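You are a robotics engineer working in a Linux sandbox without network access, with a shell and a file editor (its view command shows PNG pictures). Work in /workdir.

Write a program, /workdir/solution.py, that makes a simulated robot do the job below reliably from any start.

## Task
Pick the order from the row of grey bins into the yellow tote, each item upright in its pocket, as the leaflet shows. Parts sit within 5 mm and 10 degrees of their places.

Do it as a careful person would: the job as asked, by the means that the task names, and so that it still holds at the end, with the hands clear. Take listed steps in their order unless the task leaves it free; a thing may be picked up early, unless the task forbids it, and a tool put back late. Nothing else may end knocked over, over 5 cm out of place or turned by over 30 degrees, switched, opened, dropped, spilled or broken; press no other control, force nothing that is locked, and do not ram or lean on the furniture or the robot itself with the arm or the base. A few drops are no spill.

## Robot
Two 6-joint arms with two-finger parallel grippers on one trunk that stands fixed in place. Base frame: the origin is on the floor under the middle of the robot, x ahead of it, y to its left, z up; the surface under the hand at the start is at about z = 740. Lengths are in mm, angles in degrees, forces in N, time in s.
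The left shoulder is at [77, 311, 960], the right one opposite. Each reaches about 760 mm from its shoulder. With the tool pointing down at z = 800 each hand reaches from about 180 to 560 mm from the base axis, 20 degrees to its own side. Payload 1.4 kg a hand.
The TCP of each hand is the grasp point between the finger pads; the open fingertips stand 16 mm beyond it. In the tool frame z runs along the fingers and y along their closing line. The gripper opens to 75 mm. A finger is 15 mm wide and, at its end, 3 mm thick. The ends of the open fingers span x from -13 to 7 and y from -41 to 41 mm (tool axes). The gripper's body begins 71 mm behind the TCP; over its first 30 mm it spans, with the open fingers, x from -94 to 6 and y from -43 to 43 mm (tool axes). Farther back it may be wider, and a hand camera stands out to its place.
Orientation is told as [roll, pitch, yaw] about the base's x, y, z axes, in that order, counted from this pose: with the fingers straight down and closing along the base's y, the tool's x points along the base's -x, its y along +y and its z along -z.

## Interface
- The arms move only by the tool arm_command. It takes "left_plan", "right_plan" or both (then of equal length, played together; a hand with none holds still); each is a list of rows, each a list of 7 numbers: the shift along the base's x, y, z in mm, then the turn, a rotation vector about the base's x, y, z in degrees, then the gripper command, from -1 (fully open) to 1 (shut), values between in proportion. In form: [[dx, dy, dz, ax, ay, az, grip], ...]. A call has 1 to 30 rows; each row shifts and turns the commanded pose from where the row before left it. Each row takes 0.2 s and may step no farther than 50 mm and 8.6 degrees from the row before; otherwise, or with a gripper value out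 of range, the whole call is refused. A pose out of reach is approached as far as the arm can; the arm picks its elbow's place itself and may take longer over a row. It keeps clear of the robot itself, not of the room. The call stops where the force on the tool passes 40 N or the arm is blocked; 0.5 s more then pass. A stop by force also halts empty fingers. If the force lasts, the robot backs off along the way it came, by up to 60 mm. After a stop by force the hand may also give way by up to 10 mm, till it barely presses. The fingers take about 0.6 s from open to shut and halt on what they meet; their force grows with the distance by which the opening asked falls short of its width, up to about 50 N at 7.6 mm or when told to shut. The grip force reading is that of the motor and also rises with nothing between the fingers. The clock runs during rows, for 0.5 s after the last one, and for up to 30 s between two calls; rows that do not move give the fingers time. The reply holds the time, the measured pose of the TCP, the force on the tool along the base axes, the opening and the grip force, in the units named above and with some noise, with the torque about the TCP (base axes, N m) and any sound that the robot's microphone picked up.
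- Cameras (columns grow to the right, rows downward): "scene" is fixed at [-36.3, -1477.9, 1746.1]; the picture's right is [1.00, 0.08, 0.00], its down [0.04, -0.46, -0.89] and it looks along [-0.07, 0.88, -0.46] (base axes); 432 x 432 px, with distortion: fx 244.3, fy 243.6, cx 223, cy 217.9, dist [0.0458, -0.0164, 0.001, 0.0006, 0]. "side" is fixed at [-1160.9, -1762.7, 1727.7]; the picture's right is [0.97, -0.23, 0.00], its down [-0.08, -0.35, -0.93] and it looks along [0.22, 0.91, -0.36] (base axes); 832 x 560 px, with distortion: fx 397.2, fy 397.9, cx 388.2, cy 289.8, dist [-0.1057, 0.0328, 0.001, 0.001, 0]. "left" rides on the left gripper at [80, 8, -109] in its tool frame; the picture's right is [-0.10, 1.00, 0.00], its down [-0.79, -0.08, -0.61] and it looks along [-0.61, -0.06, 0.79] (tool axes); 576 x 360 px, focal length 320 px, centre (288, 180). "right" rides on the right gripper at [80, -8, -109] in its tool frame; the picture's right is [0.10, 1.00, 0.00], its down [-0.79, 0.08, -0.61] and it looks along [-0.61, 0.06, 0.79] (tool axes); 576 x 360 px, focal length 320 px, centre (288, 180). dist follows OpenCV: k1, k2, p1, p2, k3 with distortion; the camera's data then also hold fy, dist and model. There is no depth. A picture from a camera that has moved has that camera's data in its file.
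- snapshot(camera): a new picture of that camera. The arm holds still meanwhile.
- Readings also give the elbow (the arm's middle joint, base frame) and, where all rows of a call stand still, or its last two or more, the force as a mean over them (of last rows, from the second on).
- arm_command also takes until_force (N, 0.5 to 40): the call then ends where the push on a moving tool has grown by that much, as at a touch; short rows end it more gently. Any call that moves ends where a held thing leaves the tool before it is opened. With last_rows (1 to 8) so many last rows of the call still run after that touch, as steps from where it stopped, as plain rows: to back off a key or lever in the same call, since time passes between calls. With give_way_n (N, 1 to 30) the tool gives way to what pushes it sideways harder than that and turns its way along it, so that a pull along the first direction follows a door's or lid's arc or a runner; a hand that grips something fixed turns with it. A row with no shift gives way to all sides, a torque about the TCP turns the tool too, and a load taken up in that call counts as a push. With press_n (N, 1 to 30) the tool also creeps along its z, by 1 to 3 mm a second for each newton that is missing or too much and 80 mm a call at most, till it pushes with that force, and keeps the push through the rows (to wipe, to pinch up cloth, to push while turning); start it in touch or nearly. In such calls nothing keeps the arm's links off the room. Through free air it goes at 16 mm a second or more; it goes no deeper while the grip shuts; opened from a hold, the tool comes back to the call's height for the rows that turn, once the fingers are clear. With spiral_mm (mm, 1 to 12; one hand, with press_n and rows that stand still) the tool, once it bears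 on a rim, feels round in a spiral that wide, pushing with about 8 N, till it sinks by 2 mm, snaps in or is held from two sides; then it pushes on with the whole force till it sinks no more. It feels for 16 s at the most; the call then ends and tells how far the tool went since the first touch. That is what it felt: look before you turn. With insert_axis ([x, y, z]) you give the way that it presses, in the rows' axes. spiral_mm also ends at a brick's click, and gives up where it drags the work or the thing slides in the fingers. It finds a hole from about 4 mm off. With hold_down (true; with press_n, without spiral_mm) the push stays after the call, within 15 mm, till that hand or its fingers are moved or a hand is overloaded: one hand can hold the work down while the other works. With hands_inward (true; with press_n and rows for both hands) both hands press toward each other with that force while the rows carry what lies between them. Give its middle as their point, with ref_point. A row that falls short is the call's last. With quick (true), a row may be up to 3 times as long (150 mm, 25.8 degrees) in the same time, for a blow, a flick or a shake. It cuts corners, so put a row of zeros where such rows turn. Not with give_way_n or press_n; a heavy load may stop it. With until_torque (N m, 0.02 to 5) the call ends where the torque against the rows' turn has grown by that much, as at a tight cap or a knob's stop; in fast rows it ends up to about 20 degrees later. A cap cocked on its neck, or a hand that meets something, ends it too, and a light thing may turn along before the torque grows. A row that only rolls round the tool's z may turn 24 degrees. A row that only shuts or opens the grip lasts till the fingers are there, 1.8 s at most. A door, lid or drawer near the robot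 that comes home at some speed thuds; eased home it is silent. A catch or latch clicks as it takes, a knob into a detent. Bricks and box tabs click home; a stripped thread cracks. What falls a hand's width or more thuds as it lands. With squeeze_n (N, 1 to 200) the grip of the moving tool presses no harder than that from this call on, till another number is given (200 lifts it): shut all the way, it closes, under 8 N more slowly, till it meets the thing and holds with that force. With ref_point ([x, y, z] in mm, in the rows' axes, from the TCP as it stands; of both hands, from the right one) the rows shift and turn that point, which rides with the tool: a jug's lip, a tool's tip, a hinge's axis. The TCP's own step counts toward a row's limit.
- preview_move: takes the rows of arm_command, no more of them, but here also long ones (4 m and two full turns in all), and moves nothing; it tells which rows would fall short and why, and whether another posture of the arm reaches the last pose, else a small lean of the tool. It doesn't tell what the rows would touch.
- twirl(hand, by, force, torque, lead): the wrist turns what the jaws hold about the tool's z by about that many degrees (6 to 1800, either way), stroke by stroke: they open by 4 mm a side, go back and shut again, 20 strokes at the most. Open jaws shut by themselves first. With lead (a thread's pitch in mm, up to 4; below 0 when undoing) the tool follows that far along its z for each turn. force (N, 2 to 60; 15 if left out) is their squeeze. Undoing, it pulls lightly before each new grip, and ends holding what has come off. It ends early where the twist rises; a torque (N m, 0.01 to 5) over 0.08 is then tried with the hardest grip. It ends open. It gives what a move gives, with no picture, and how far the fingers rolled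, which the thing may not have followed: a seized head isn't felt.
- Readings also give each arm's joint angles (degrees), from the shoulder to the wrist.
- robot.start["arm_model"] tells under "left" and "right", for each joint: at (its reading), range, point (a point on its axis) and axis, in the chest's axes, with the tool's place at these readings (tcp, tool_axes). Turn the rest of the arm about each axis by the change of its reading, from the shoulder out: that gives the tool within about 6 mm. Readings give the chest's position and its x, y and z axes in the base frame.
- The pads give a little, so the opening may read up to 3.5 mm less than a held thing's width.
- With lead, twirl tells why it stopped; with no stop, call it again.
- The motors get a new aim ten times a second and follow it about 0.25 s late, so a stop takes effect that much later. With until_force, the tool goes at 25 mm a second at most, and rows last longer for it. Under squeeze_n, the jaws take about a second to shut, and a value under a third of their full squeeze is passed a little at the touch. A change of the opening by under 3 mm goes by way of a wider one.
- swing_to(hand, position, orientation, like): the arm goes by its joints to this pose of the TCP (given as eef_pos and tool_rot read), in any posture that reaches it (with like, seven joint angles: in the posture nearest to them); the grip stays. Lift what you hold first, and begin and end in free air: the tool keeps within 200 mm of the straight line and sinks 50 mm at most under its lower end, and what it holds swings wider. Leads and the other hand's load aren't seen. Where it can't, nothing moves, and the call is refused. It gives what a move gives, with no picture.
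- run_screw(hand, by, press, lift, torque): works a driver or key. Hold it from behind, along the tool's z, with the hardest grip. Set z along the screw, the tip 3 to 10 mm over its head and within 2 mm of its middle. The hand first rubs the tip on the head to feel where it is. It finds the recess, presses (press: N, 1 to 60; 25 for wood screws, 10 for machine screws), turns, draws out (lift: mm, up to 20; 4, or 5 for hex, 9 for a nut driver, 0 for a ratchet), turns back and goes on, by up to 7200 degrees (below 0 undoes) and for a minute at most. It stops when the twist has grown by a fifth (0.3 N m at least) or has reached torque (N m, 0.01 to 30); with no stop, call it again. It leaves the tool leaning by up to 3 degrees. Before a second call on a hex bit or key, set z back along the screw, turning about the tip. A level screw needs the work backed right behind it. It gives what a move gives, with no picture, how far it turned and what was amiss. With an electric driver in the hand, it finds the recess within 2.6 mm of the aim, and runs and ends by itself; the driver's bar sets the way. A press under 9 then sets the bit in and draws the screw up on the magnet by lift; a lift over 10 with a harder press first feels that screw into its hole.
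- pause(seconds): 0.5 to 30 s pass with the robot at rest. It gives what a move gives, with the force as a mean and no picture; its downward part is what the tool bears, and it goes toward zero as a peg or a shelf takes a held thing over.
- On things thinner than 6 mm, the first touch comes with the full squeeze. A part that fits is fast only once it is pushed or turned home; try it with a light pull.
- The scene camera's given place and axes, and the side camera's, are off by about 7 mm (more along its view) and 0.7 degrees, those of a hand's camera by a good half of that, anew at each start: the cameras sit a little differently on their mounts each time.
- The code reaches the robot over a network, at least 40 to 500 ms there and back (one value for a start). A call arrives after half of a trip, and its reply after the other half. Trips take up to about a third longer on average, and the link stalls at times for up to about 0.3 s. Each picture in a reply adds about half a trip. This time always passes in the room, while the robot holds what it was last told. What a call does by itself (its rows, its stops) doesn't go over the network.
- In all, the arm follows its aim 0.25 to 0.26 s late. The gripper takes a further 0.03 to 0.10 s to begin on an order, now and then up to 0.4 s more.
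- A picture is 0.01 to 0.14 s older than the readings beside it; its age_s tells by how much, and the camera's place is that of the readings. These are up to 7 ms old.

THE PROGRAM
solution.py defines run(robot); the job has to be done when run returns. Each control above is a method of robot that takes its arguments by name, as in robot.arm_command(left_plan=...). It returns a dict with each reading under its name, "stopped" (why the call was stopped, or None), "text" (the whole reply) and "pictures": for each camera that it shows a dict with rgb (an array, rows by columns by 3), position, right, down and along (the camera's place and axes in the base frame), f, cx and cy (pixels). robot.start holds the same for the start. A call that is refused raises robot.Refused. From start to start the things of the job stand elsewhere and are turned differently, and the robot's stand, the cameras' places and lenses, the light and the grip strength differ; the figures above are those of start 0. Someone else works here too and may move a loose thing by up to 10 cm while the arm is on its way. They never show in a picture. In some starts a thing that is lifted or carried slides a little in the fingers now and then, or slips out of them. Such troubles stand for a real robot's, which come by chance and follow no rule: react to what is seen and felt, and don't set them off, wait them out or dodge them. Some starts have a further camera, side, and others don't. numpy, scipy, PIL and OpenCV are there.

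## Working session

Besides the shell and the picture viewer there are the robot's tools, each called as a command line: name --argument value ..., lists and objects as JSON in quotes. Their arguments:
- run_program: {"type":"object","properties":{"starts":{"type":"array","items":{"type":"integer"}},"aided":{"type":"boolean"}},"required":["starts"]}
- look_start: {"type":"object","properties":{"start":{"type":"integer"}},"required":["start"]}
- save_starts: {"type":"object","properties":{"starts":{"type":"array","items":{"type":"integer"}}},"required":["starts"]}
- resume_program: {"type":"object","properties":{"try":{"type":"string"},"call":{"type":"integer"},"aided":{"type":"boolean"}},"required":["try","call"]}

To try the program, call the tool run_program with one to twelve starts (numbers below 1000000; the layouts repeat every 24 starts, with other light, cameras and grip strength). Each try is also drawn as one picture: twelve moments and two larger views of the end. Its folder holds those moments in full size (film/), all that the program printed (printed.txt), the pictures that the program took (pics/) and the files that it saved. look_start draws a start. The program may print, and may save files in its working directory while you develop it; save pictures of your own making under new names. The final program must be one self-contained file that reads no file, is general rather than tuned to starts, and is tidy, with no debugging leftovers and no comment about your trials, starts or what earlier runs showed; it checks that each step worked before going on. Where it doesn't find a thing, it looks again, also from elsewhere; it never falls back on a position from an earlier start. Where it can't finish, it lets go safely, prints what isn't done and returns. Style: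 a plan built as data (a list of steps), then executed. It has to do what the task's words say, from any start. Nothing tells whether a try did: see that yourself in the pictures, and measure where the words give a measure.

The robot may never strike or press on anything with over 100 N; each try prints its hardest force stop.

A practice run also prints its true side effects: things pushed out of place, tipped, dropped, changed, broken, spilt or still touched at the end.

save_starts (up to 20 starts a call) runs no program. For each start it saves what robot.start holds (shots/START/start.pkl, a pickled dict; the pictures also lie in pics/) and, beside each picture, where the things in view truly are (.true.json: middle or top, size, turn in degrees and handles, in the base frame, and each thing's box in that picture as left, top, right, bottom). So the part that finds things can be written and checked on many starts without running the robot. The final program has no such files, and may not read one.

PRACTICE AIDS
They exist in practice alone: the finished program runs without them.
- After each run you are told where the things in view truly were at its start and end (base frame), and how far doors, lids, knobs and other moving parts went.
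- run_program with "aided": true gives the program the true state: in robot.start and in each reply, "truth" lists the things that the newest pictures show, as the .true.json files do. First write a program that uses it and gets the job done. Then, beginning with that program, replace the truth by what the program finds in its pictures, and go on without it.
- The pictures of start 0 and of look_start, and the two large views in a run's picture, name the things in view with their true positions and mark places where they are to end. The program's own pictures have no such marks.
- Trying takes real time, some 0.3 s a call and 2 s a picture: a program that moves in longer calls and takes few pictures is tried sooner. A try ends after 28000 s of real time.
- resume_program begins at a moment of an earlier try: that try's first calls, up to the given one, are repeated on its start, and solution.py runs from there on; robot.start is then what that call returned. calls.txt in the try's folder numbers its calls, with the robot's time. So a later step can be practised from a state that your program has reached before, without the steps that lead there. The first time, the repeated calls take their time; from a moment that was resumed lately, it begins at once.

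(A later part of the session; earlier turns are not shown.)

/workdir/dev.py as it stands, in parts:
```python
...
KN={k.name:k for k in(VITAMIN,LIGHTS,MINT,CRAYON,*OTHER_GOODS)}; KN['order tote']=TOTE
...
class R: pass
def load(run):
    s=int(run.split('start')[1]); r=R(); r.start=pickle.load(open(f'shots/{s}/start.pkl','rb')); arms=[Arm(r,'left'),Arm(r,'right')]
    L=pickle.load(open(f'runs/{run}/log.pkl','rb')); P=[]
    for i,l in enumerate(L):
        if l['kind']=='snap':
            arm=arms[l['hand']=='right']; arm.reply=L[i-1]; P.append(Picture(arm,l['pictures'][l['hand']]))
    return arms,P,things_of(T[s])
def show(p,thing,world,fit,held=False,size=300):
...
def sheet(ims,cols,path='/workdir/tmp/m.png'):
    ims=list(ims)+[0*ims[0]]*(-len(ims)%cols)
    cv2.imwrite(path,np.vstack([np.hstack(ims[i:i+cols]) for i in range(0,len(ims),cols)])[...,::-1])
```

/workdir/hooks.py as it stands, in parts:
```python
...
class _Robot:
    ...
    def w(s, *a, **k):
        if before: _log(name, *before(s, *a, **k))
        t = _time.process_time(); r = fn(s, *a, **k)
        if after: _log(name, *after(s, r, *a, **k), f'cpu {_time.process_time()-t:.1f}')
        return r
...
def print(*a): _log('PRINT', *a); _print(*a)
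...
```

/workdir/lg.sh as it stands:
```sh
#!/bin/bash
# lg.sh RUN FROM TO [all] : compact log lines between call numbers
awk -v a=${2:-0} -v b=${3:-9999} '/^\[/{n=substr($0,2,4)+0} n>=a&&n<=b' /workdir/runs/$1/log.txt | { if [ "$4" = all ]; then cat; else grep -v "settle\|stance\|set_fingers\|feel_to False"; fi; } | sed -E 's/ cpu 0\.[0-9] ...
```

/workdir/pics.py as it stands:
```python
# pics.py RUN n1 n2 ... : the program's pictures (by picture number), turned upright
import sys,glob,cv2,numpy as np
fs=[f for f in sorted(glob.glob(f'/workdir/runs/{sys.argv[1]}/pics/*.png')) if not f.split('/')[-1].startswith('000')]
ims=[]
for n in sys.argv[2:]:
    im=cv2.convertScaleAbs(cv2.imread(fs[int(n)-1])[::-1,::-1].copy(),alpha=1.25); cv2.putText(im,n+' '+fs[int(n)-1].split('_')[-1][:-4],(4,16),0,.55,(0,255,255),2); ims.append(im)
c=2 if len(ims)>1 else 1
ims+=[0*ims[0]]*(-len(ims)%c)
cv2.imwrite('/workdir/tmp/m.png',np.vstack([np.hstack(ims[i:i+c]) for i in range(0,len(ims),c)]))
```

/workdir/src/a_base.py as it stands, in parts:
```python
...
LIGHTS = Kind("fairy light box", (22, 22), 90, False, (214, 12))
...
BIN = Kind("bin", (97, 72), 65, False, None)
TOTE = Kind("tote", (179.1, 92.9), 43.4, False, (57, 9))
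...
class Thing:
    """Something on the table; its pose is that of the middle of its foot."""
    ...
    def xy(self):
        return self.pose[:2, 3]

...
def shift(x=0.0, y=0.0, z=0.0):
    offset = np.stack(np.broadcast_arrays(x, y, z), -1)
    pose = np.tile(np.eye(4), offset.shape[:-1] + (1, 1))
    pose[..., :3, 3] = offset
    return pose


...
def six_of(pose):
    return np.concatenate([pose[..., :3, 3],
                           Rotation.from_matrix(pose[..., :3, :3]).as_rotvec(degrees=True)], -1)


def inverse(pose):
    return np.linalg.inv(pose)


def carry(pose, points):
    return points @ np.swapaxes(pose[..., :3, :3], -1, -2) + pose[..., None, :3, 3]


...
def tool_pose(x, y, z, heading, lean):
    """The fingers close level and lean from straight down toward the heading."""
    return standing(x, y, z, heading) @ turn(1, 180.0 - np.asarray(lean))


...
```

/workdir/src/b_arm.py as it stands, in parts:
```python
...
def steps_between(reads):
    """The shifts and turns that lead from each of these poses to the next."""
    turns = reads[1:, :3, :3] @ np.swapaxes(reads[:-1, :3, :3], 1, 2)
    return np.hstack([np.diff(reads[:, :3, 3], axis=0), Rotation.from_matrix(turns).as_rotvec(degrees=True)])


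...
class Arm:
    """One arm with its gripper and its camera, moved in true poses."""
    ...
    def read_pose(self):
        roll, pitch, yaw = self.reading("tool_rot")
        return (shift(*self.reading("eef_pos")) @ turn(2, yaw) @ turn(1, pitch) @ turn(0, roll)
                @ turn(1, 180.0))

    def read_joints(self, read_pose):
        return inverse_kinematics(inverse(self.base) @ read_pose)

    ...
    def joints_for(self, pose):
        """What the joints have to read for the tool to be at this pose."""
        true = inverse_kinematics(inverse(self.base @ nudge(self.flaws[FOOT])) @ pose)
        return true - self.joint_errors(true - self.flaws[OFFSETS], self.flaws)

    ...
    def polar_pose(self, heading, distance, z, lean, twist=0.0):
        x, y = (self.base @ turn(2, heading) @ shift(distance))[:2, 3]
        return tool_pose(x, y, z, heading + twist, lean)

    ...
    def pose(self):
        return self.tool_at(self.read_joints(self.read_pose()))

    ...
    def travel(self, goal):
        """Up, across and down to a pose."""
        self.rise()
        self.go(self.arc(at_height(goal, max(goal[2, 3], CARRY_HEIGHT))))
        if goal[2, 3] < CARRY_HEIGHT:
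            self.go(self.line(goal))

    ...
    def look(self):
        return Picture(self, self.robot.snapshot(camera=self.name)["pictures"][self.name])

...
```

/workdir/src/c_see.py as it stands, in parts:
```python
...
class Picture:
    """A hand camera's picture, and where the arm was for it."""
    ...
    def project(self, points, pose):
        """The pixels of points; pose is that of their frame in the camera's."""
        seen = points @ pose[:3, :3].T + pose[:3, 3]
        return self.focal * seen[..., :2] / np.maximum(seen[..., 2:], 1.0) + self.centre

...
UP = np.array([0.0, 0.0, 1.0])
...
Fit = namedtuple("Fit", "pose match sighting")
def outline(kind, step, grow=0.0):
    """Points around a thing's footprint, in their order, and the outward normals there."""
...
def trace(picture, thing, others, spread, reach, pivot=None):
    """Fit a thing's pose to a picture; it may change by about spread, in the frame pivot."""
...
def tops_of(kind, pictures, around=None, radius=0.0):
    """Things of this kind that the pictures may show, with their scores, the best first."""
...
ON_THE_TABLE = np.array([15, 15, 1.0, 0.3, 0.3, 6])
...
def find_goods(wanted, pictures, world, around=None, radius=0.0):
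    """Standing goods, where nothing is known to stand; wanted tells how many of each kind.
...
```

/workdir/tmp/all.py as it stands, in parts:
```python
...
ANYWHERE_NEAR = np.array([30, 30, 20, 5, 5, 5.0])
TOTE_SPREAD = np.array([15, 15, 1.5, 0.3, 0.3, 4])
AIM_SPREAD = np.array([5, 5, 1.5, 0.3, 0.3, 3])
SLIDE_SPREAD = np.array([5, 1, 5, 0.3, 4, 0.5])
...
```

```bash
cd /workdir && ./lg.sh 012_start0 143 147 all; echo ...; ./lg.sh 012_start0 179 229 all
```

```text
[143 200] find_again left fai(304,113,85|0.66)
[143 200] choose_grip (2, 1) right Grip(lean=10, depth=18, quarter=0) False
[144 204] stance take cost 0.2 open 66.0 rise 0.0 [304.2 112.6 816.] hd 85 lean 10 clear [14.3] room 33.0
[147 210] trace take pic 37 fairy l match 0.19 n 23 change [-9.3 -6.1 -0.5 0. -0. 0.3] at [309.4 102.8 743.5]
[147 210] PRINT put fairy light box 1 into its pocket: the fairy light box is not where it was seen
...
[179 266] find_again left fai(320,104,85|0.66)
[179 266] choose_grip (1, 1) right Grip(lean=50, depth=18, quarter=0) True
[180 269] stance take cost 1.7 open 66.0 rise 0.0 [320.1 104.2 816.] hd -5 lean 50 clear [8.3] room 43.7
[183 276] trace take pic 44 fairy l match 0.72 n 49 change [2.9 3.6 -2.6 -0.1 0. 1.2] at [316.7 107.3 741.4]
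[184 277] settle r miss [1. -0.5 -0.] [0.4 -0.1 0.4] F [0.5, 1.6, 1.5] q [68. 37. 89. 30. -44. 64.]
[185 278] reply None ["right hand out of reach, approached as far as the arm can: row 1 (row 1: the arm would meet the robot's body; short by 14.0 mm and 0.0 degrees)"]
[185 278] feel_to False r miss [1.1 -0.8 36.4] [0.5 -0.1 0.3] F [-0.2, -0.1, 2.6] q [68. 38. 90. 29. -44. 64.]
[186 279] reply None ["right hand out of reach, approached as far as the arm can: row 1 (row 1: the arm would meet the robot's body; short by 35.0 mm and 1.0 degrees)"]
[187 280] reply None ["right hand out of reach, approached as far as the arm can: row 1 (row 1: the arm would meet the robot's body; short by 34.0 mm and 1.0 degrees)"]
[188 281] reply None ["right hand out of reach, approached as far as the arm can: row 1 (row 1: the arm would meet the robot's body; short by 33.0 mm and 1.0 degrees)"]
[189 282] reply None ["right hand out of reach, approached as far as the arm can: row 1 (row 1: the arm would meet the robot's body; short by 32.0 mm and 1.0 degrees)"]
[190 282] reply None ["right hand out of reach, approached as far as the arm can: row 1 (row 1: the arm would meet the robot's body; short by 34.0 mm and 1.0 degrees)"]
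[190 282] settle r miss [0.7 -1.2 33.3] [0.5 -0.1 0.2] F [-0.4, 0.2, 1.8] q [68. 38. 90. 29. -44. 64.]
[191 285] set_fingers r 0.0 42.2 29.1
[194 289] trace check_load pic 45 fairy l match 0.38 n 30 change [-0.2 -0.9 0.1 -0. -0.4 -0.1] at [466.2 -62.9 856.5]
[194 289] trace find_tote pic 45 tote match 0.87 n 175 change [-0.5 0.3 -0.7 -0.1 0.1 -0.] at [595.6 67.7 739.3]
[194 289] stance insert cost 2.9 open 53.0 rise 0.0 [647.9 4.5 849.7] hd 7 lean 50 clear [17.4] room 10.3
[197 292] trace check_load pic 46 fairy l match 0.46 n 35 change [0. -1.3 7.8 -0.1 7.1 0.1] at [643.4 5.6 783.8]
[200 296] settle r miss [-0.4 0.2 -0.5] [-0.1 -0.1 -0.] F [4.1, 2.0, -0.6] q [31. 56. 57. 9. -18. 14.]
[201 297] feel_to False r miss [-1. -0.8 1.2] [-0.1 -0.2 0.] F [5.1, 4.2, -1.8] q [31. 56. 59. 8. -18. 14.]
[202 298] feel_to False r miss [0.4 0.3 5.2] [-0.2 -0.6 0.2] F [2.3, 1.6, -0.4] q [31. 57. 59. 6. -18. 14.]
[203 300] reply stopped in row 1 (right hand): the force on the tool changed by as much as was asked; the commanded pose now lies on the row's line, as far along as the t
[203 300] feel_to True r miss [8.1 1.4 20.8] [0.7 -2.8 0.1] F [-3.4, -2.0, -0.6] q [31. 58. 60. 1. -19. 13.]
[204 302] insert False
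[206 304] trace check_load pic 47 fairy l match 0.69 n 34 change [-3.5 -0.3 -2.2 -0. 1. 0.1] at [454.1 -64.5 855.5]
[206 304] trace find_tote pic 47 tote match 0.89 n 205 change [1.5 1.1 0.6 0. 0.1 -0.1] at [596.8 66.4 740.6]
[206 304] stance insert cost 0.2 open 53.0 rise 0.0 [642.1 3.7 851.1] hd 7 lean 58 clear [19.] room 32.3
[209 308] trace check_load pic 48 fairy l match 0.79 n 38 change [0.1 0. 0.6 -0. 1.5 0.] at [643.5 1.7 790.7]
[214 314] settle r miss [1. -1.6 0.1] [0.2 -0.1 -0.] F [4.6, 3.0, -1.7] q [31. 55. 62. 3. -19. 13.]
[215 315] feel_to False r miss [-2. -0.1 1.3] [0.2 0.3 -0.3] F [-1.4, -1.8, -0.8] q [31. 55. 63. 3. -19. 13.]
[216 316] feel_to False r miss [1.1 0.6 2.4] [-0.2 -0.1 0.1] F [-0.8, -1.1, -0.9] q [31. 56. 63. 0. -18. 13.]
[217 318] feel_to False r miss [10.7 2.6 19.7] [0.1 -4.2 1.2] F [-2.6, -1.4, 6.6] q [31. 58. 65. -7. -19. 13.]
[218 319] insert False
[222 325] trace check_load pic 49 fairy l match 0.68 n 34 change [-1.3 -0. -3.2 0. 0.5 -0.1] at [467.9 -245.4 782.4]
[224 327] settle r miss [-0.7 0.3 -0.8] [-0.1 -0. -0.3] F [-1.1, -0.6, 1.9] q [3. 14. 145. -41. 12. -6.]
[225 329] feel_to False r miss [2.9 0.5 4.5] [0.1 -0.9 -0.] F [0.4, -0.5, 3.3] q [3. 17. 145. -46. 12. -5.]
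[226 330] set_fingers r 53.0 53.2 0.0
[228 333] stand_aside fai(474,-244,15|0.66)
```

```bash
cd /workdir && ./lg.sh 012_start0 419 470 all | grep -v "settle\|feel_to False"; python3 pics.py 012_start0 36 37 83 84 85 89
```

```text
[419 612] fill ========= crayon box
[422 618] find_again right cra(303,-232,10|0.86)
[422 618] choose_grip (2, -1) right Grip(lean=25, depth=18, quarter=90) True
[423 619] stance take cost 2.0 open 74.0 rise 0.0 [302.7 -231.5 818.] hd -80 lean 25 clear [6.2] room 15.9
[426 624] trace take pic 84 crayon match 0.82 n 51 change [-1.2 3.6 -0.2 -0. -0.1 -0.3] at [300.8 -228.2 743.8]
[433 639] set_fingers r 0.0 53.5 28.3
[436 645] trace check_load pic 85 crayon match 0.25 n 29 change [-1.3 -0.2 2.9 -0. -0.2 0.2] at [483. -62.4 873.7]
[436 645] trace find_tote pic 85 tote match 0.83 n 139 change [-1.6 -0.9 -0.6 -0.1 0. 0.2] at [595. 68. 739.4]
[436 645] stance insert cost 0.4 open 61.0 rise 0.0 [570. -74.3 819.4] hd 7 lean 25 clear [19.2] room 20.6
[439 649] trace check_load pic 86 crayon match 0.27 n 31 change [-0.1 0.1 1.4 -0.1 -1. 0.2] at [571.9 -73.4 790.4]
[445 656] reply stopped in row 2 (right hand): the force on the tool changed by as much as was asked; the commanded pose now lies on the row's line, as far along as the t
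[445 656] feel_to True r miss [-1.4 0.1 3.2] [0. 0.6 -0.2] F [-9.2, -5.0, -1.2] q [24. 60. 43. 51. -5. 16.]
[446 657] insert False
[448 659] trace check_load pic 87 crayon match 0.34 n 40 change [-1.1 0.3 2.7 -0. -0.1 0.3] at [480.9 -63.9 870.2]
[448 659] trace find_tote pic 87 tote match 0.83 n 138 change [-0.1 0.4 0.4 0. 0.1 0.] at [595.4 68.2 740.4]
[448 659] stance insert cost 0.4 open 61.0 rise 0.0 [570.3 -74.3 820.3] hd 7 lean 25 clear [19.2] room 20.6
[451 662] trace check_load pic 88 crayon match 0.22 n 25 change [-1.2 -0.1 1.8 -0.1 0.2 0.3] at [572.9 -75.4 789.4]
[457 669] reply stopped in row 2 (right hand): the force on the tool changed by as much as was asked; the commanded pose now lies on the row's line, as far along as the t
[457 669] feel_to True r miss [-1.3 -0.5 5.7] [-0. 0.2 0.] F [-2.3, -0.6, -1.8] q [24. 59. 44. 50. -5. 16.]
[458 670] insert False
[461 674] trace check_load pic 89 crayon match 0.23 n 27 change [-0.7 0.4 2.3 -0.1 -0.1 0.4] at [496.5 -271. 782.1]
[466 680] reply stopped in row 2 (right hand): the force on the tool changed by as much as was asked; the commanded pose now lies on the row's line, as far along as the t
[466 680] feel_to True r miss [-0.4 0.1 8.1] [-0.2 -0.3 0.4] F [0.8, -0.3, 0.8] q [3. 32. 103. 17. 1. 4.]
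[467 682] set_fingers r 61.0 61.4 0.0
[469 684] stand_aside cra(495,-269,-90|0.86)
```

View /workdir/tmp/m.png

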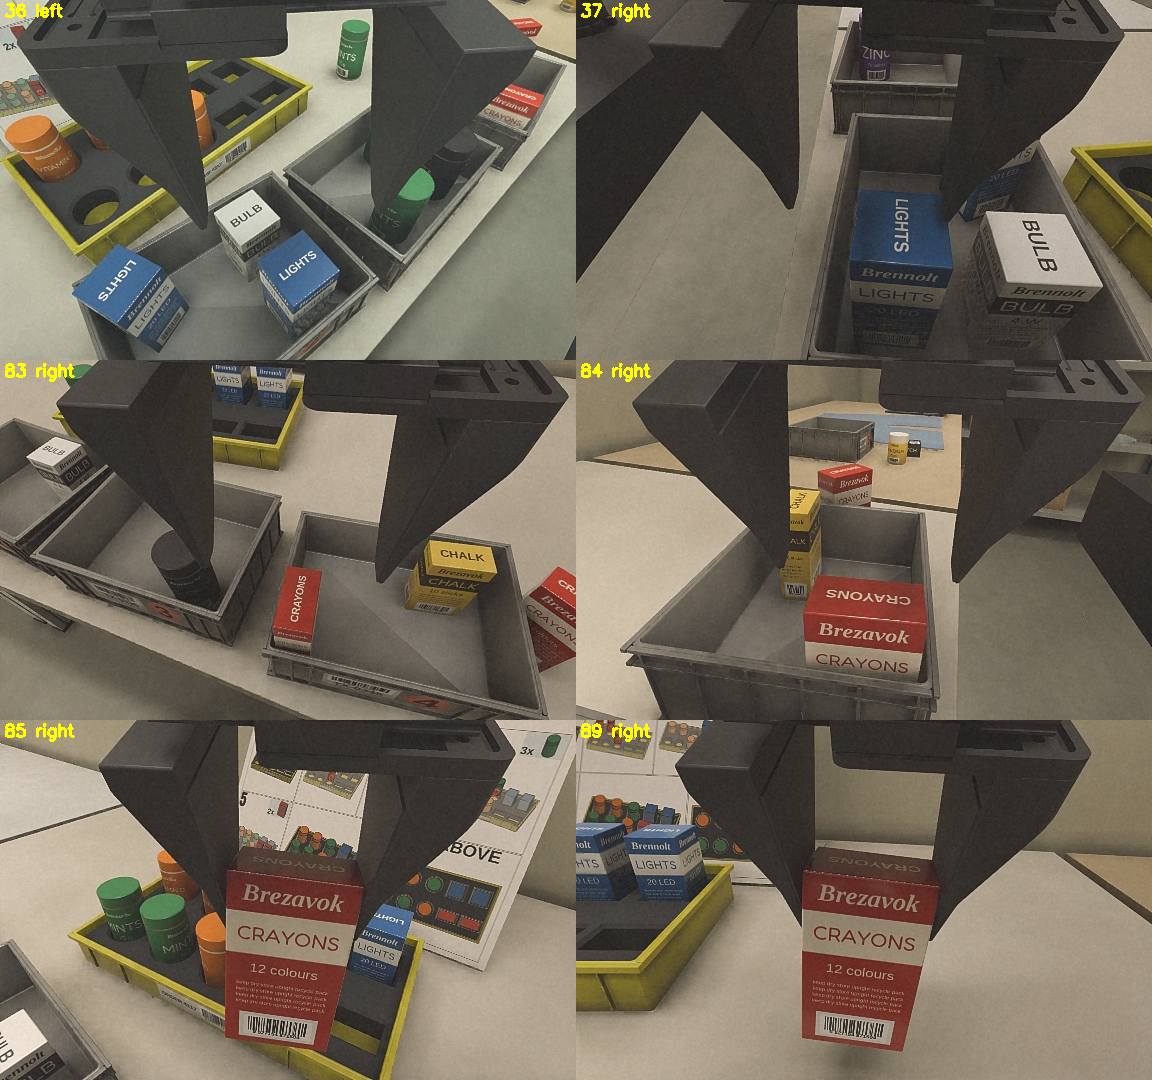

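```bash
cd /workdir && cat >> dev.py <<'E'
import json
def replay(run):
    """Pictures of a hooks run; each has .rec, .world, and its arm has the flaws of that moment."""
    import copy
    d=pickle.load(open(f'/workdir/runs/{run}/rec.pkl','rb')); s=int(run.split('start')[1])
    r=R(); r.start=pickle.load(open('/workdir/shots/0/start.pkl','rb'))
    fs=[f for f in sorted(glob.glob(f'/workdir/runs/{run}/pics/*.png')) if not f.split('/')[-1].startswith('000')]
    arms={n:Arm(r,n) for n in('left','right')}
    for n,a in arms.items(): a.mount=d['mounts'][n]; a.flaws=d['flaws'][n].copy()
    def get(n):
        rec=d['rec'][n-1]; f=fs[n-1]; j=json.load(open(f[:-4]+'.json')); j['rgb']=cv2.imread(f)[...,::-1]
        p=Picture(arms[rec['arm']],j); p.joints=rec['joints']; p.opening=rec['opening']; p.rec=rec; p.number=n
        p.world=[Thing(BIN if k=='bin' else TOTE if k=='tote' else KN[k],pose,pk) for k,pose,pk in rec['world']]
        return p
    get.d=d; get.arms=arms
    return get
E
cat > t31.py <<'E'
from dev import *
ims=[]
for run,ns in (('012_start0',(85,88,48,23,24,25)),('012_start3',(55,56,49,57,59,50))):
    g=replay(run)
    for n in ns:
        p=g(n); who,k,p0,p1,m,held,pk=[f for f in p.rec['fits'] if f[1]!='tote'][0]
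        t=Thing(KN[k],p0,pk); w=[] if held else [x for x in p.world if np.linalg.norm(x.xy-t.xy)>5 or x.kind is BIN]
        f=trace(p,t,w,SLIDE_SPREAD if held else AIM_SPREAD,12,p.tool if held else None)
        ims.append(show(p,t,w,f,held,320))
sheet(ims,4)
E
python3 t31.py
```

```text
(no output)
```

View /workdir/tmp/m.png

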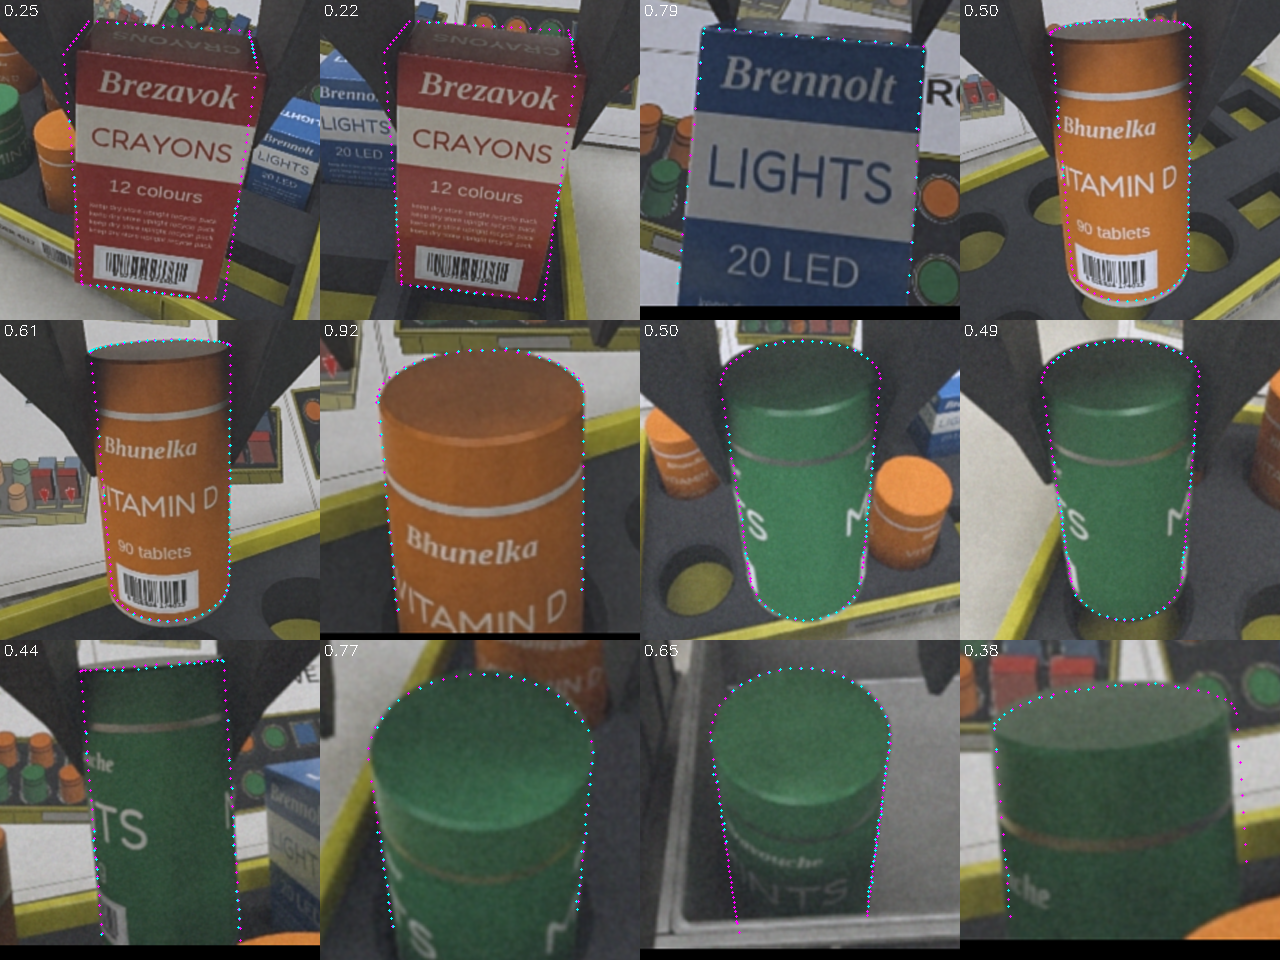

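```bash
cd /workdir && ./lg.sh 012_start0 255 316; cat > t32.py <<'E'
from dev import *
g=replay('012_start0'); p=g(36); ims=[]
th=min([t for t in p.world if t.kind is LIGHTS],key=lambda t:t.xy[0]); others=[t for t in p.world if t is not th]
print(th.xy,[(round(float(s),2),t.xy,t.yaw) for s,t in tops_of(LIGHTS,[p],th.xy,160.)])
f=trace(p,th,others,ON_THE_TABLE,6); print(f.pose[:3,3],f.match); ims.append(show(p,th,others,f,False,400))
t=find_goods({LIGHTS:1},[p],others,th.xy,160.); print([x.xy for x in t]); ims.append(show(p,t[0],others,Fit(t[0].pose,0,None),False,400))
p=g(56); f=trace(p,p.world[0],p.world,TOTE_SPREAD,10); ims.append(show(p,p.world[0],p.world,f,False,400))
sheet(ims,3)
E
python3 t32.py
```

```text
[255 369] fill ========= mint tin
[257 373] find_again right min(311,-30,4|0.82)
[257 373] choose_grip (0, 1) left Grip(lean=45, depth=18, quarter=0) True
[261 382] trace take pic 56 mint ti match 0.71 n 39 change [0.5 -0.1 -1.5 -0. 0. 0.3] at [311.3 -30.4 742.5]
[264 386] reply None ["left hand out of reach, approached as far as the arm can: row 1 (row 1: the arm would meet the robot's body; short by 4.0 mm and 0.0 degrees)"]
[265 387] reply None ["left hand out of reach, approached as far as the arm can: row 1 (row 1: the arm would meet the robot's body; short by 27.0 mm and 0.0 degrees)"]
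[266 388] reply None ["left hand out of reach, approached as far as the arm can: row 1 (row 1: the arm would meet the robot's body; short by 26.0 mm and 0.0 degrees)"]
[267 389] reply None ["left hand out of reach, approached as far as the arm can: row 1 (row 1: the arm would meet the robot's body; short by 26.0 mm and 0.0 degrees)"]
[268 390] reply None ["left hand out of reach, approached as far as the arm can: row 1 (row 1: the arm would meet the robot's body; short by 25.0 mm and 1.0 degrees)"]
[269 391] reply None ["left hand out of reach, approached as far as the arm can: row 1 (row 1: the arm would meet the robot's body; short by 25.0 mm and 1.0 degrees)"]
[273 397] trace check_load pic 57 mint ti match 0.45 n 32 change [-3.9 2. 4.3 0. 0.9 -0.1] at [481.2 127.9 863.]
[273 397] trace find_tote pic 57 tote match 0.18 n 32 change [4.5 -13.7 -0.1 0. 0. 0.] at [583.8 59.5 739.9]
[273 397] trace find_tote pic 57 tote match 0.34 n 65 change [1.8 -0.4 -0. 0.1 -0. 1.3] at [616.7 38.8 740.]
[273 397] PRINT put mint tin 1 into its pocket: the tote does not show well enough
[276 401] trace check_load pic 58 mint ti match 0.56 n 39 change [2.8 0.4 -3.2 0. -1. -0.] at [619. 279.1 785.1]
[281 407] reply stopped in row 1 (left hand): the force on the tool changed by as much as was asked; the commanded pose now lies on the row's line, as far along as the to
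[281 407] feel_to True l miss [-1. -0.4 13.7] [0. 0.6 0.] F [-3.8, -0.1, -0.9] q [-2. 40. 90. 0. -0. 0.]
[284 411] stand_aside min(618,280,-0|0.82)
[284 411] fill ========= mint tin
[286 413] find_again left min(659,279,-1|0.82)
[286 413] choose_grip (0, 1) left Grip(lean=50, depth=18, quarter=0) True
[289 417] trace take pic 60 mint ti match 0.17 n 9 change [-0.1 1.5 0. -0. -0. -0.] at [658.6 280.7 740.]
[289 417] PRINT put mint tin 1 into its pocket: the mint tin is not where it was seen
[290 419] fill ========= mint tin
[292 421] find_again left min(622,279,-6|0.82)
[292 421] choose_grip (0, 1) left Grip(lean=50, depth=18, quarter=0) True
[295 424] trace take pic 62 mint ti match 0.73 n 37 change [-3.2 -0.9 -2.1 -0. -0. -0.1] at [619. 278.2 737.9]
[301 434] trace check_load pic 63 mint ti match 0.47 n 37 change [-1.8 1.7 1.6 -0. 1.6 0.1] at [492. 110.4 889.8]
[301 434] trace find_tote pic 63 tote match 0.69 n 116 change [-27.6 -17.2 -0.8 0. -0.1 1.1] at [596.9 66.3 739.2]
[301 434] trace find_tote pic 63 tote match 0.92 n 126 change [4.8 4.6 -0.8 0. -0.1 1.1] at [596.9 66.3 739.2]
[304 438] trace check_load pic 64 mint ti match 0.34 n 28 change [-0.3 0.3 0.9 0. -0.6 -0.] at [641.9 72.2 795.4]
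[314 451] insert True
[315 451] trace sits_right pic 65 mint ti match 0.53 n 23 change [-0.4 3.1 -6.5 -0.5 0.8 0.1] at [642.6 72.4 739.]
[315 451] PRINT doubt about mint tin
[316 453] fill ========= mint tin
[318.7 103.2] [(0.78, array([306.7, 113.2]), np.float64(82.5)), (0.67, array([382.7, 213.2]), np.float64(22.500000000000004)), (0.54, array([366.7, 209.2]), np.float64(22.500000000000004)), (0.51, array([288.7, 115.2]), np.float64(82.5)), (0.44, array([288.7, 103.2]), np.float64(0.0)), (0.42, array([322.7, 111.2]), np.float64(82.5)), (0.36, array([344.7, 205.2]), np.float64(7.499999999999999)), (0.32, array([398.7, 219.2]), np.float64(14.999999999999998))]
[323.5  93.6 744.1] 0.2916666666666667
[array([304.2, 112.6])]
```

View /workdir/tmp/m.png

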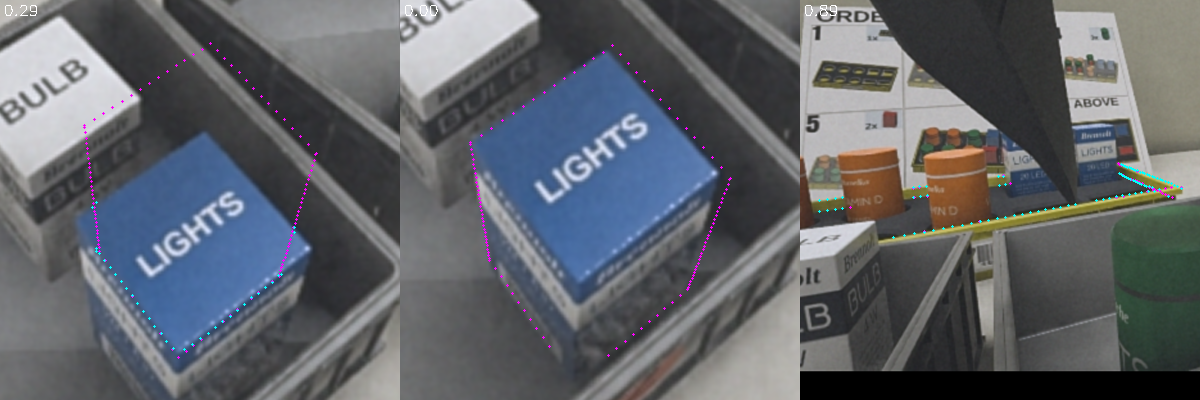

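```bash
cd /workdir && cat >> dev.py <<'E'
def overlay(p,world=None,k=1.0):
    im=np.ascontiguousarray(np.clip(p.rgb*1.3,0,255).astype('u1'))
    for t in world or p.world:
        pts=outline(t.kind,4.0)[0]+t.kind.height*UP; v=inverse(p.camera)@t.pose
        pts=pts[carry(v,pts)[:,2]>20]
        for q in p.project(pts,v):
            if abs(q).max()<2000: cv2.circle(im,tuple(q.round().astype(int).tolist()),1,(255,0,255),-1)
    im=im[::-1,::-1].copy(); cv2.putText(im,str(p.number),(4,16),0,.55,(255,255,0),2)
    return cv2.resize(im,None,fx=k,fy=k,interpolation=cv2.INTER_AREA)
E
cat > t32.py <<'E'
from dev import *
g=replay('012_start0'); ims=[]
for n in (36,43,59,57):
    p=g(n); print(n,p.joints,[(t['centre']) for t in p.rec['truth'] if 'fairy' in t['name']]); ims.append(overlay(p))
sheet(ims,2)
E
python3 t32.py; ls runs/012_start0/pics | sed -n 79,80p; cat runs/012_start0/pics/$(ls runs/012_start0/pics | sed -n 79p) | tr -d ' \n'
```

```text
36 [-35.9  13.5  96.3  65.1  -2.    2.8] [[413.0, 207.0, 789.0], [334.0, 103.0, 789.0]]
43 [-36.8  10.4 100.2  64.3  -2.    1.5] [[668.0, -65.0, 791.0], [334.0, 103.0, 789.0]]
59 [-1.3 50.6 36.6 73.3 -1.7  2. ] [[668.0, -66.0, 791.0], [660.0, 3.0, 791.0]]
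57 [-22.   47.9  42.   68.1  -1.8   1.9] [[668.0, -66.0, 791.0], [660.0, 3.0, 791.0]]
170_left.json
170_left.png
{"position":[246.2,179.5,1048.1],"right":[0.7001,0.7137,-0.0215],"down":[0.5311,-0.5004,0.6838],"along":[0.4773,-0.4902,-0.7293],"f":320.5,"cx":288.0,"cy":180.0,"age_s":0.105}
```

View /workdir/tmp/m.png

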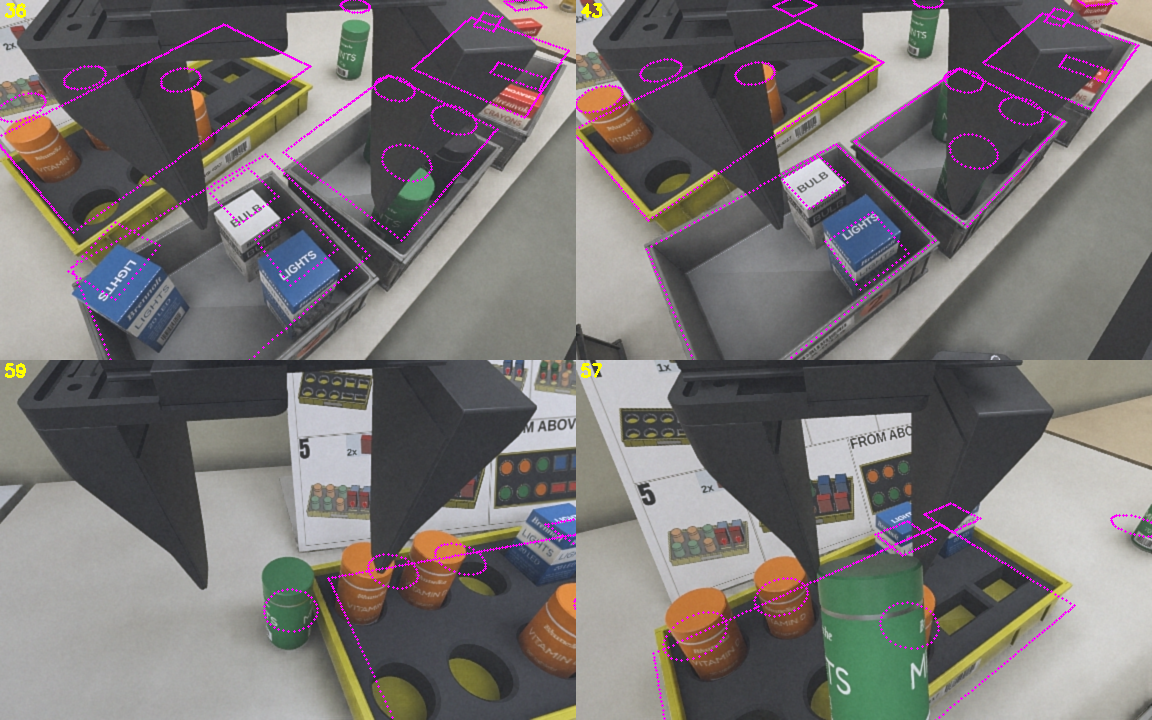

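```bash
cd /workdir && cat > t33.py <<'E'
from dev import *
for run in sys.argv[1:]:
    g=replay(run); tote=[t for t in g(25).world if t.kind is TOTE][0]; print(run); prev={}
    fs=[f for f in sorted(glob.glob(f'/workdir/runs/{run}/pics/*.json')) if not f.split('/')[-1].startswith('000')]
    good=[]
    for n in range(1,len(g.d['rec'])+1):
        p=g(n); w=[t for t in p.world if t.kind is not TOTE]
        if p.rec['hold']: w.append(Thing(KN[p.rec['hold'][0]],p.tool@inverse(p.rec['hold'][1])))
        f=trace(p,tote,w,ANYWHERE_NEAR,32)
        if f.sighting is None or len(f.sighting.points)<90 or f.match<0.6: continue
        cam=tote.pose@inverse(f.pose)@p.camera; e=six_of(inverse(p.camera)@cam)
        tool=cam@inverse(p.camera)@p.tool; dq=p.arm.joints_for(tool)-p.joints
        if np.linalg.norm(e[3:])>0.9: print(n,p.arm.name[0],'q',p.joints.round(),'slope %.0f'%p.joints[1:4].sum(),'dq',dq,'e',e,'z %.0f'%p.tool[2,3],json.load(open(fs[n-1]))['age_s'],'H' if p.rec['hold'] else '')
        else: good.append((p.arm.name[0],int(p.joints[1:4].sum()),int(p.joints[3])))
    print(len(good),'good', ' '.join(f'{a}{b}/{c}' for a,b,c in good))
E
python3 t33.py 012_start0 012_start18 012_start3
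```

```text
012_start0
24 l q [-16.  55.  56.  30.  -0.  -1.] slope 140 dq [ 0.1  0.6 -3.8  0.9  0.1 -0.2] e [ 1.2 13.7  6.1 -2.3  0.4 -0.1] z 852 0.095 H
36 l q [-36.  13.  96.  65.  -2.   3.] slope 175 dq [ 0.5  0.3 -2.7 -0.   0.   0.5] e [ 3.9  9.3  0.4 -2.4  0.2  0.2] z 945 0.105 
44 r q [ 68.  37.  89.  30. -44.  64.] slope 157 dq [-0.8  0.4 -1.3  1.3 -0.1 -0.3] e [-1.2  3.1  6.6  0.1 -0.7 -0.6] z 860 0.116 
51 r q [  4.  13. 139. -30.  10.  -6.] slope 122 dq [ 0.3 -1.  -0.   0.5 -1.1  0.6] e [ 1.5  4.5  0.8 -0.3 -1.  -0.3] z 856 0.1 
57 l q [-22.  48.  42.  68.  -2.   2.] slope 158 dq [ 0.2  1.  -0.1  1.2 -0.   0.1] e [ 1.  -4.8  1.1  2.1 -0.1 -0.2] z 948 0.12 H
67 l q [-54.  53.  54.  54.  19. -53.] slope 160 dq [ 0.  -1.  -1.3  2.8 -1.1  0.2] e [  3.1  11.9 -10.4   1.2  -0.5   0. ] z 854 0.092 
41 good l165/77 l179/81 l165/75 l179/81 l174/80 r179/80 r165/76 r179/81 r174/80 r167/78 r147/47 r133/9 r118/-20 l167/72 l144/32 l132/2 l116/-22 l168/75 l159/70 l138/25 l169/76 l160/69 l162/73 l148/36 l149/38 l175/67 r155/60 l174/64 r154/64 r154/62 r117/-31 r154/63 r177/70 l138/0 l153/60 l164/73 l164/68 r160/71 r160/70 r160/72 r158/67
012_start18
25 l q [-24.  52.  61.  40. -16.  21.] slope 153 dq [-0.2 -1.3  3.  -2.6  0.6 -1. ] e [-4.2 -3.  -0.4 -0.5  1.1  0. ] z 851 0.048 
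41 good l178/80 l166/77 l178/80 l174/80 r165/79 r179/80 r165/77 r179/81 r174/80 r168/60 r147/25 r135/3 r119/-6 l168/72 l149/36 l137/7 l122/-17 l167/77 l153/40 l181/68 r167/70 l165/73 l148/31 l148/30 l178/80 r167/63 l180/69 r167/63 r175/67 r174/65 r178/66 r157/24 r166/66 r164/59 r163/57 r177/65 l171/76 r178/66 r167/63 r167/60 r167/58
012_start3
35 good l173/80 l165/76 l179/80 l166/78 l178/80 l174/80 r178/80 r166/77 r178/81 r174/80 r168/78 r149/53 r135/17 r121/-14 l168/62 l152/33 l140/7 l125/-13 l170/78 l166/74 l170/78 l172/75 l165/55 l164/52 l182/71 l168/76 l147/40 l183/73 l168/79 r172/78 l169/79 l178/78 l178/78 l172/73 l182/74
```

```bash
cd /workdir && cat src/a_base.py src/b_arm.py src/c_see.py > solution.py && cat >> solution.py <<'E'

def run(robot):
    np.set_printoptions(precision=1, suppress=True, linewidth=200)
    out=[]; arm=Arm(robot,'left')
    for goal in [(-25,520,930,25),(-36,300,945,5),(-22,560,945,22),(-1,540,945,20),(-16,590,880,38),(-36,300,945,5),(20,400,930,30),(-1,540,945,20),(-50,330,930,45),(-22,480,945,22)]:
        arm.travel(arm.polar_pose(*goal)); q0=arm.read_joints(arm.read_pose()); s=f'{goal} t {arm.reply["clock"]:.1f} q {q0[1:4]} '
        prev=None
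        for k in range(3):
            p=arm.look(); g=p.rgb.mean(2)[20:150].astype('f4')
            s+=f' dq {(p.joints-q0)[1:4]}'
            if prev is not None: s+=' shift %.1f'%cv2.phaseCorrelate(prev,g)[0][1]
            prev=g
        for k in range(3):
            arm.reply=robot.pause(seconds=0.5); s+=f' P{(arm.read_joints(arm.read_pose())-q0)[1:4]}'
        out.append(s)
    # the body's limit
    for name in ('left','right'):
        arm=Arm(robot,name); arm.reply=robot.pause(seconds=0.5); arm.flaws[:]=0
        arm.travel(arm.polar_pose(0,400,1000,30))
        g=tool_pose(300,-30*arm.side,816,0,50); st=steps_between(np.array([arm.read_pose(),shift(z=150)@g,shift(z=40)@g,g]))
        r=robot.preview_move(**{name+'_plan':[[*x,-1] for x in st.tolist()]}); out.append(str({k:v for k,v in r.items()}))
    open('log.txt','w').write('\n'.join(out))
E
```

```text
(no output)
```

run_program --starts '[0]' --aided true

```text
start 0: the program ran to its end; ended at 81 s after 78 calls; force stops 0; side effects: none; picture: runs/013_start0/film.png
truly, at the start (base frame, mm): order tote middle [610.0, 66.0, 762.0], turned -83.0 degrees; mint tin middle [326.0, -31.0, 787.0], turned -96.0 degrees; mint tin middle [565.0, -242.0, 783.0], turned -82.0 degrees; vitamin jar middle [564.0, 345.0, 783.0], turned -173.0 degrees; crayon box middle [316.0, -231.0, 790.0], turned 10.0 degrees; crayon box middle [391.0, -429.0, 786.0], turned -121.0 degrees; vitamin jar middle [347.0, 346.0, 787.0], turned 60.0 degrees; vitamin jar middle [546.0, 427.0, 783.0], turned -144.0 degrees; mint tin middle [401.0, -114.0, 787.0], turned -22.0 degrees; fairy light box middle [413.0, 207.0, 789.0], turned 111.0 degrees; fairy light box middle [334.0, 103.0, 789.0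], turned -95.0 degrees; liquorice tin middle [327.0, -117.0, 787.0], turned -135.0 degrees; zinc jar middle [329.0, 448.0, 787.0], turned -73.0 degrees; third pick bin middle [361.0, -71.0, 772.0], turned -88.0 degrees; first pick bin middle [361.0, 405.0, 772.0], turned -94.0 degrees; fourth pick bin middle [365.0, -304.0, 772.0], turned -83.0 degrees
truly, at the end (base frame, mm): order tote middle [610.0, 66.0, 762.0], turned -83.0 degrees; mint tin middle [326.0, -31.0, 787.0], turned -96.0 degrees; mint tin middle [565.0, -242.0, 783.0], turned -82.0 degrees; vitamin jar middle [564.0, 345.0, 783.0], turned -173.0 degrees; crayon box middle [316.0, -231.0, 790.0], turned 10.0 degrees; crayon box middle [391.0, -429.0, 786.0], turned -121.0 degrees; vitamin jar middle [347.0, 346.0, 787.0], turned 60.0 degrees; vitamin jar middle [546.0, 427.0, 783.0], turned -144.0 degrees; mint tin middle [401.0, -114.0, 787.0], turned -22.0 degrees; fairy light box middle [413.0, 207.0, 789.0], turned 111.0 degrees; fairy light box middle [334.0, 103.0, 789.0], turned -95.0 degrees; chalk box middle [404.0, -344.0, 786.0], turned -79.0 degrees; fourth pick bin middle [365.0, -304.0, 772.0], turned -83.0 degrees; first pick bin middle [361.0, 405.0, 772.0], turned -94.0 degrees; zinc jar middle [329.0, 448.0, 787.0], turned -73.0 degrees; second pick bin middle [372.0, 146.0, 772.0], turned -94.0 degrees
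```

```bash
cd /workdir && sed -E 's/  +/ /g; s/\[ /[/g; s/ \]/]/g' runs/013_start0/log.txt | cut -c1-700
```

```text
(-25, 520, 930, 25) t 4.0 q [45.8 50.6 57.6] dq [-0.1 0.1 -0.] dq [-0.1 0.1 -0.] shift 0.5 dq [-0.1 0.1 -0.] shift 0.5 P[-0. 0. -0.] P[-0. 0. -0.] P[-0. 0. -0.]
(-36, 300, 945, 5) t 10.8 q [12.6 97.3 65.6] dq [-0. 0. 0.] dq [-0. 0. 0.] shift 0.5 dq [-0. 0. 0.] shift 0.5 P[-0. 0. -0.] P[-0. 0. -0.] P[-0. 0. -0.]
(-22, 560, 945, 22) t 17.7 q [51. 41.2 56.5] dq [-0.1 0.2 -0.1] dq [-0. -0.1 0.] shift -13.6 dq [-0.1 -0.1 -0.] shift 0.4 P[0.2 -0.6 0.2] P[0.2 -0.7 0.3] P[0.1 -0.5 0.1]
(-1, 540, 945, 20) t 24.2 q [50.9 38.2 62.6] dq [-0.3 0.4 -0.2] dq [-0.3 0.4 -0.2] shift 0.5 dq [-0.3 0.4 -0.2] shift 0.5 P[0.1 -0.1 0.1] P[0.1 -0.1 0.1] P[0.1 -0.1 0.1]
(-16, 590, 880, 38) t 31.9 q [51. 58.6 32.1] dq [-0.2 0.2 -0.2] dq [-0.2 0.2 -0.2] shift 0.4 dq [-0.2 0.2 -0.2] shift 0.5 P[-0. -0.2 0.] P[-0.1 0. -0.2] P[-0.1 -0.1 -0.1]
(-36, 300, 945, 5) t 40.3 q [12.8 95.8 66.7] dq [-0. 0. 0.] dq [-0. 0. 0.] shift 0.5 dq [-0. 0. 0.] shift 0.5 P[-0. 0. -0.] P[-0. 0. -0.] P[-0. 0.1 -0.]
(20, 400, 930, 30) t 47.6 q [11.5 104.1 34.1] dq [-0.1 0.1 0.] dq [-0.1 0.1 0.] shift 0.5 dq [-0.1 0.1 0.] shift 0.5 P[0.1 -0.1 0.1] P[0.1 -0.1 0.1] P[0.1 -0.1 0.1]
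(-1, 540, 945, 20) t 54.3 q [50.1 41.1 60.7] dq [-0.4 0.6 -0.2] dq [-0.4 0.6 -0.2] shift 0.7 dq [-0.3 0.2 -0.2] shift 0.2 P[0. -0.3 0.1] P[0. -0.4 0.2] P[0. -0.4 0.2]
(-50, 330, 930, 45) t 62.2 q [-14.5 136.2 13.2] dq [0. 0. -0.] dq [0. 0. -0.] shift 0.5 dq [0. 0. -0.] shift 0.5 P[0. -0. 0.] P[0. -0. 0.] P[0. -0.1 0.]
(-22, 480, 945, 22) t 69.0 q [37.1 62.5 57.1] dq [-0.1 0.2 -0.] dq [-0.2 0.2 -0.] shift 0.5 dq [-0.1 0.1 -0.] shift 0.5 P[0. 0. 0.] P[0. -0. 0.] P[0. -0.1 0.]
{'stopped': None, 'text': 'left hand would fall short: row 2, 3 (row 2: the arm would meet the other arm; short by 97.0 mm and 0.0 degrees; no clear posture reaches the last pose from here; it does with the tool turned by [-14.0, 21.0, -16.0] degrees about the base axes)', 'left hand would fall short': 'row 2, 3 (row 2: the arm would meet the other arm; short by 97.0 mm and 0.0 degrees; no clear posture reaches the last pose from here; it does with the tool turned by [-14.0, 21.0, -16.0] degrees about the base axes)', 'truth': [{'name': 'order tote', 'centre': [610.0, 66.0, 762.0], 'size': [359.0, 186.0, 44.0], 'yaw': -83.0, 'tilt': 0, 'foot_top_z': [740.0, 784.0]}, {'name': 'mint tin', 'cen
{'stopped': None, 'text': "right hand would fall short: row 2, 3 (row 2: the arm would meet the robot's body; short by 6.0 mm and 0.0 degrees; no clear posture reaches the last pose from here; it does with the tool turned by [-13.0, 21.0, -17.0] degrees about the base axes)", 'right hand would fall short': "row 2, 3 (row 2: the arm would meet the robot's body; short by 6.0 mm and 0.0 degrees; no clear posture reaches the last pose from here; it does with the tool turned by [-13.0, 21.0, -17.0] degrees about the base axes)", 'truth': [{'name': 'order tote', 'centre': [610.0, 66.0, 762.0], 'size': [359.0, 186.0, 44.0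], 'yaw': -83.0, 'tilt': 0, 'foot_top_z': [740.0, 784.0]}, {'name': 'mint tin'
```

```bash
cd /workdir && python3 pics.py 013_start0 7 8 && python3 - <<'E'
import glob,json
fs=[f for f in sorted(glob.glob('/workdir/runs/013_start0/pics/*.json')) if not f.split('/')[-1].startswith('000')]
for f in fs[6:9]: print(json.load(open(f)))
E
sed -n 8,16p runs/013_start0/calls.txt
```

```text
{'position': [466.8, 147.5, 999.9], 'right': [0.4515, 0.8908, 0.0512], 'down': [0.3006, -0.2059, 0.9313], 'along': [0.8401, -0.405, -0.3607], 'f': 320.5, 'cx': 288.0, 'cy': 180.0, 'age_s': 0.11}
{'position': [467.4, 147.3, 1001.0], 'right': [0.4508, 0.8911, 0.0518], 'down': [0.2967, -0.2043, 0.9329], 'along': [0.8418, -0.4053, -0.3566], 'f': 320.5, 'cx': 288.0, 'cy': 180.0, 'age_s': 0.1}
{'position': [467.4, 147.3, 1001.0], 'right': [0.4508, 0.8911, 0.0518], 'down': [0.2966, -0.2042, 0.9329], 'along': [0.8418, -0.4053, -0.3564], 'f': 320.5, 'cx': 288.0, 'cy': 180.0, 'age_s': 0.101}
8 10.8 s arm_command
9 10.9 s snapshot
10 11.2 s snapshot
11 11.5 s snapshot
12 12.8 s pause
13 14.0 s pause
14 15.2 s pause
15 17.7 s arm_command
16 17.9 s snapshot
```

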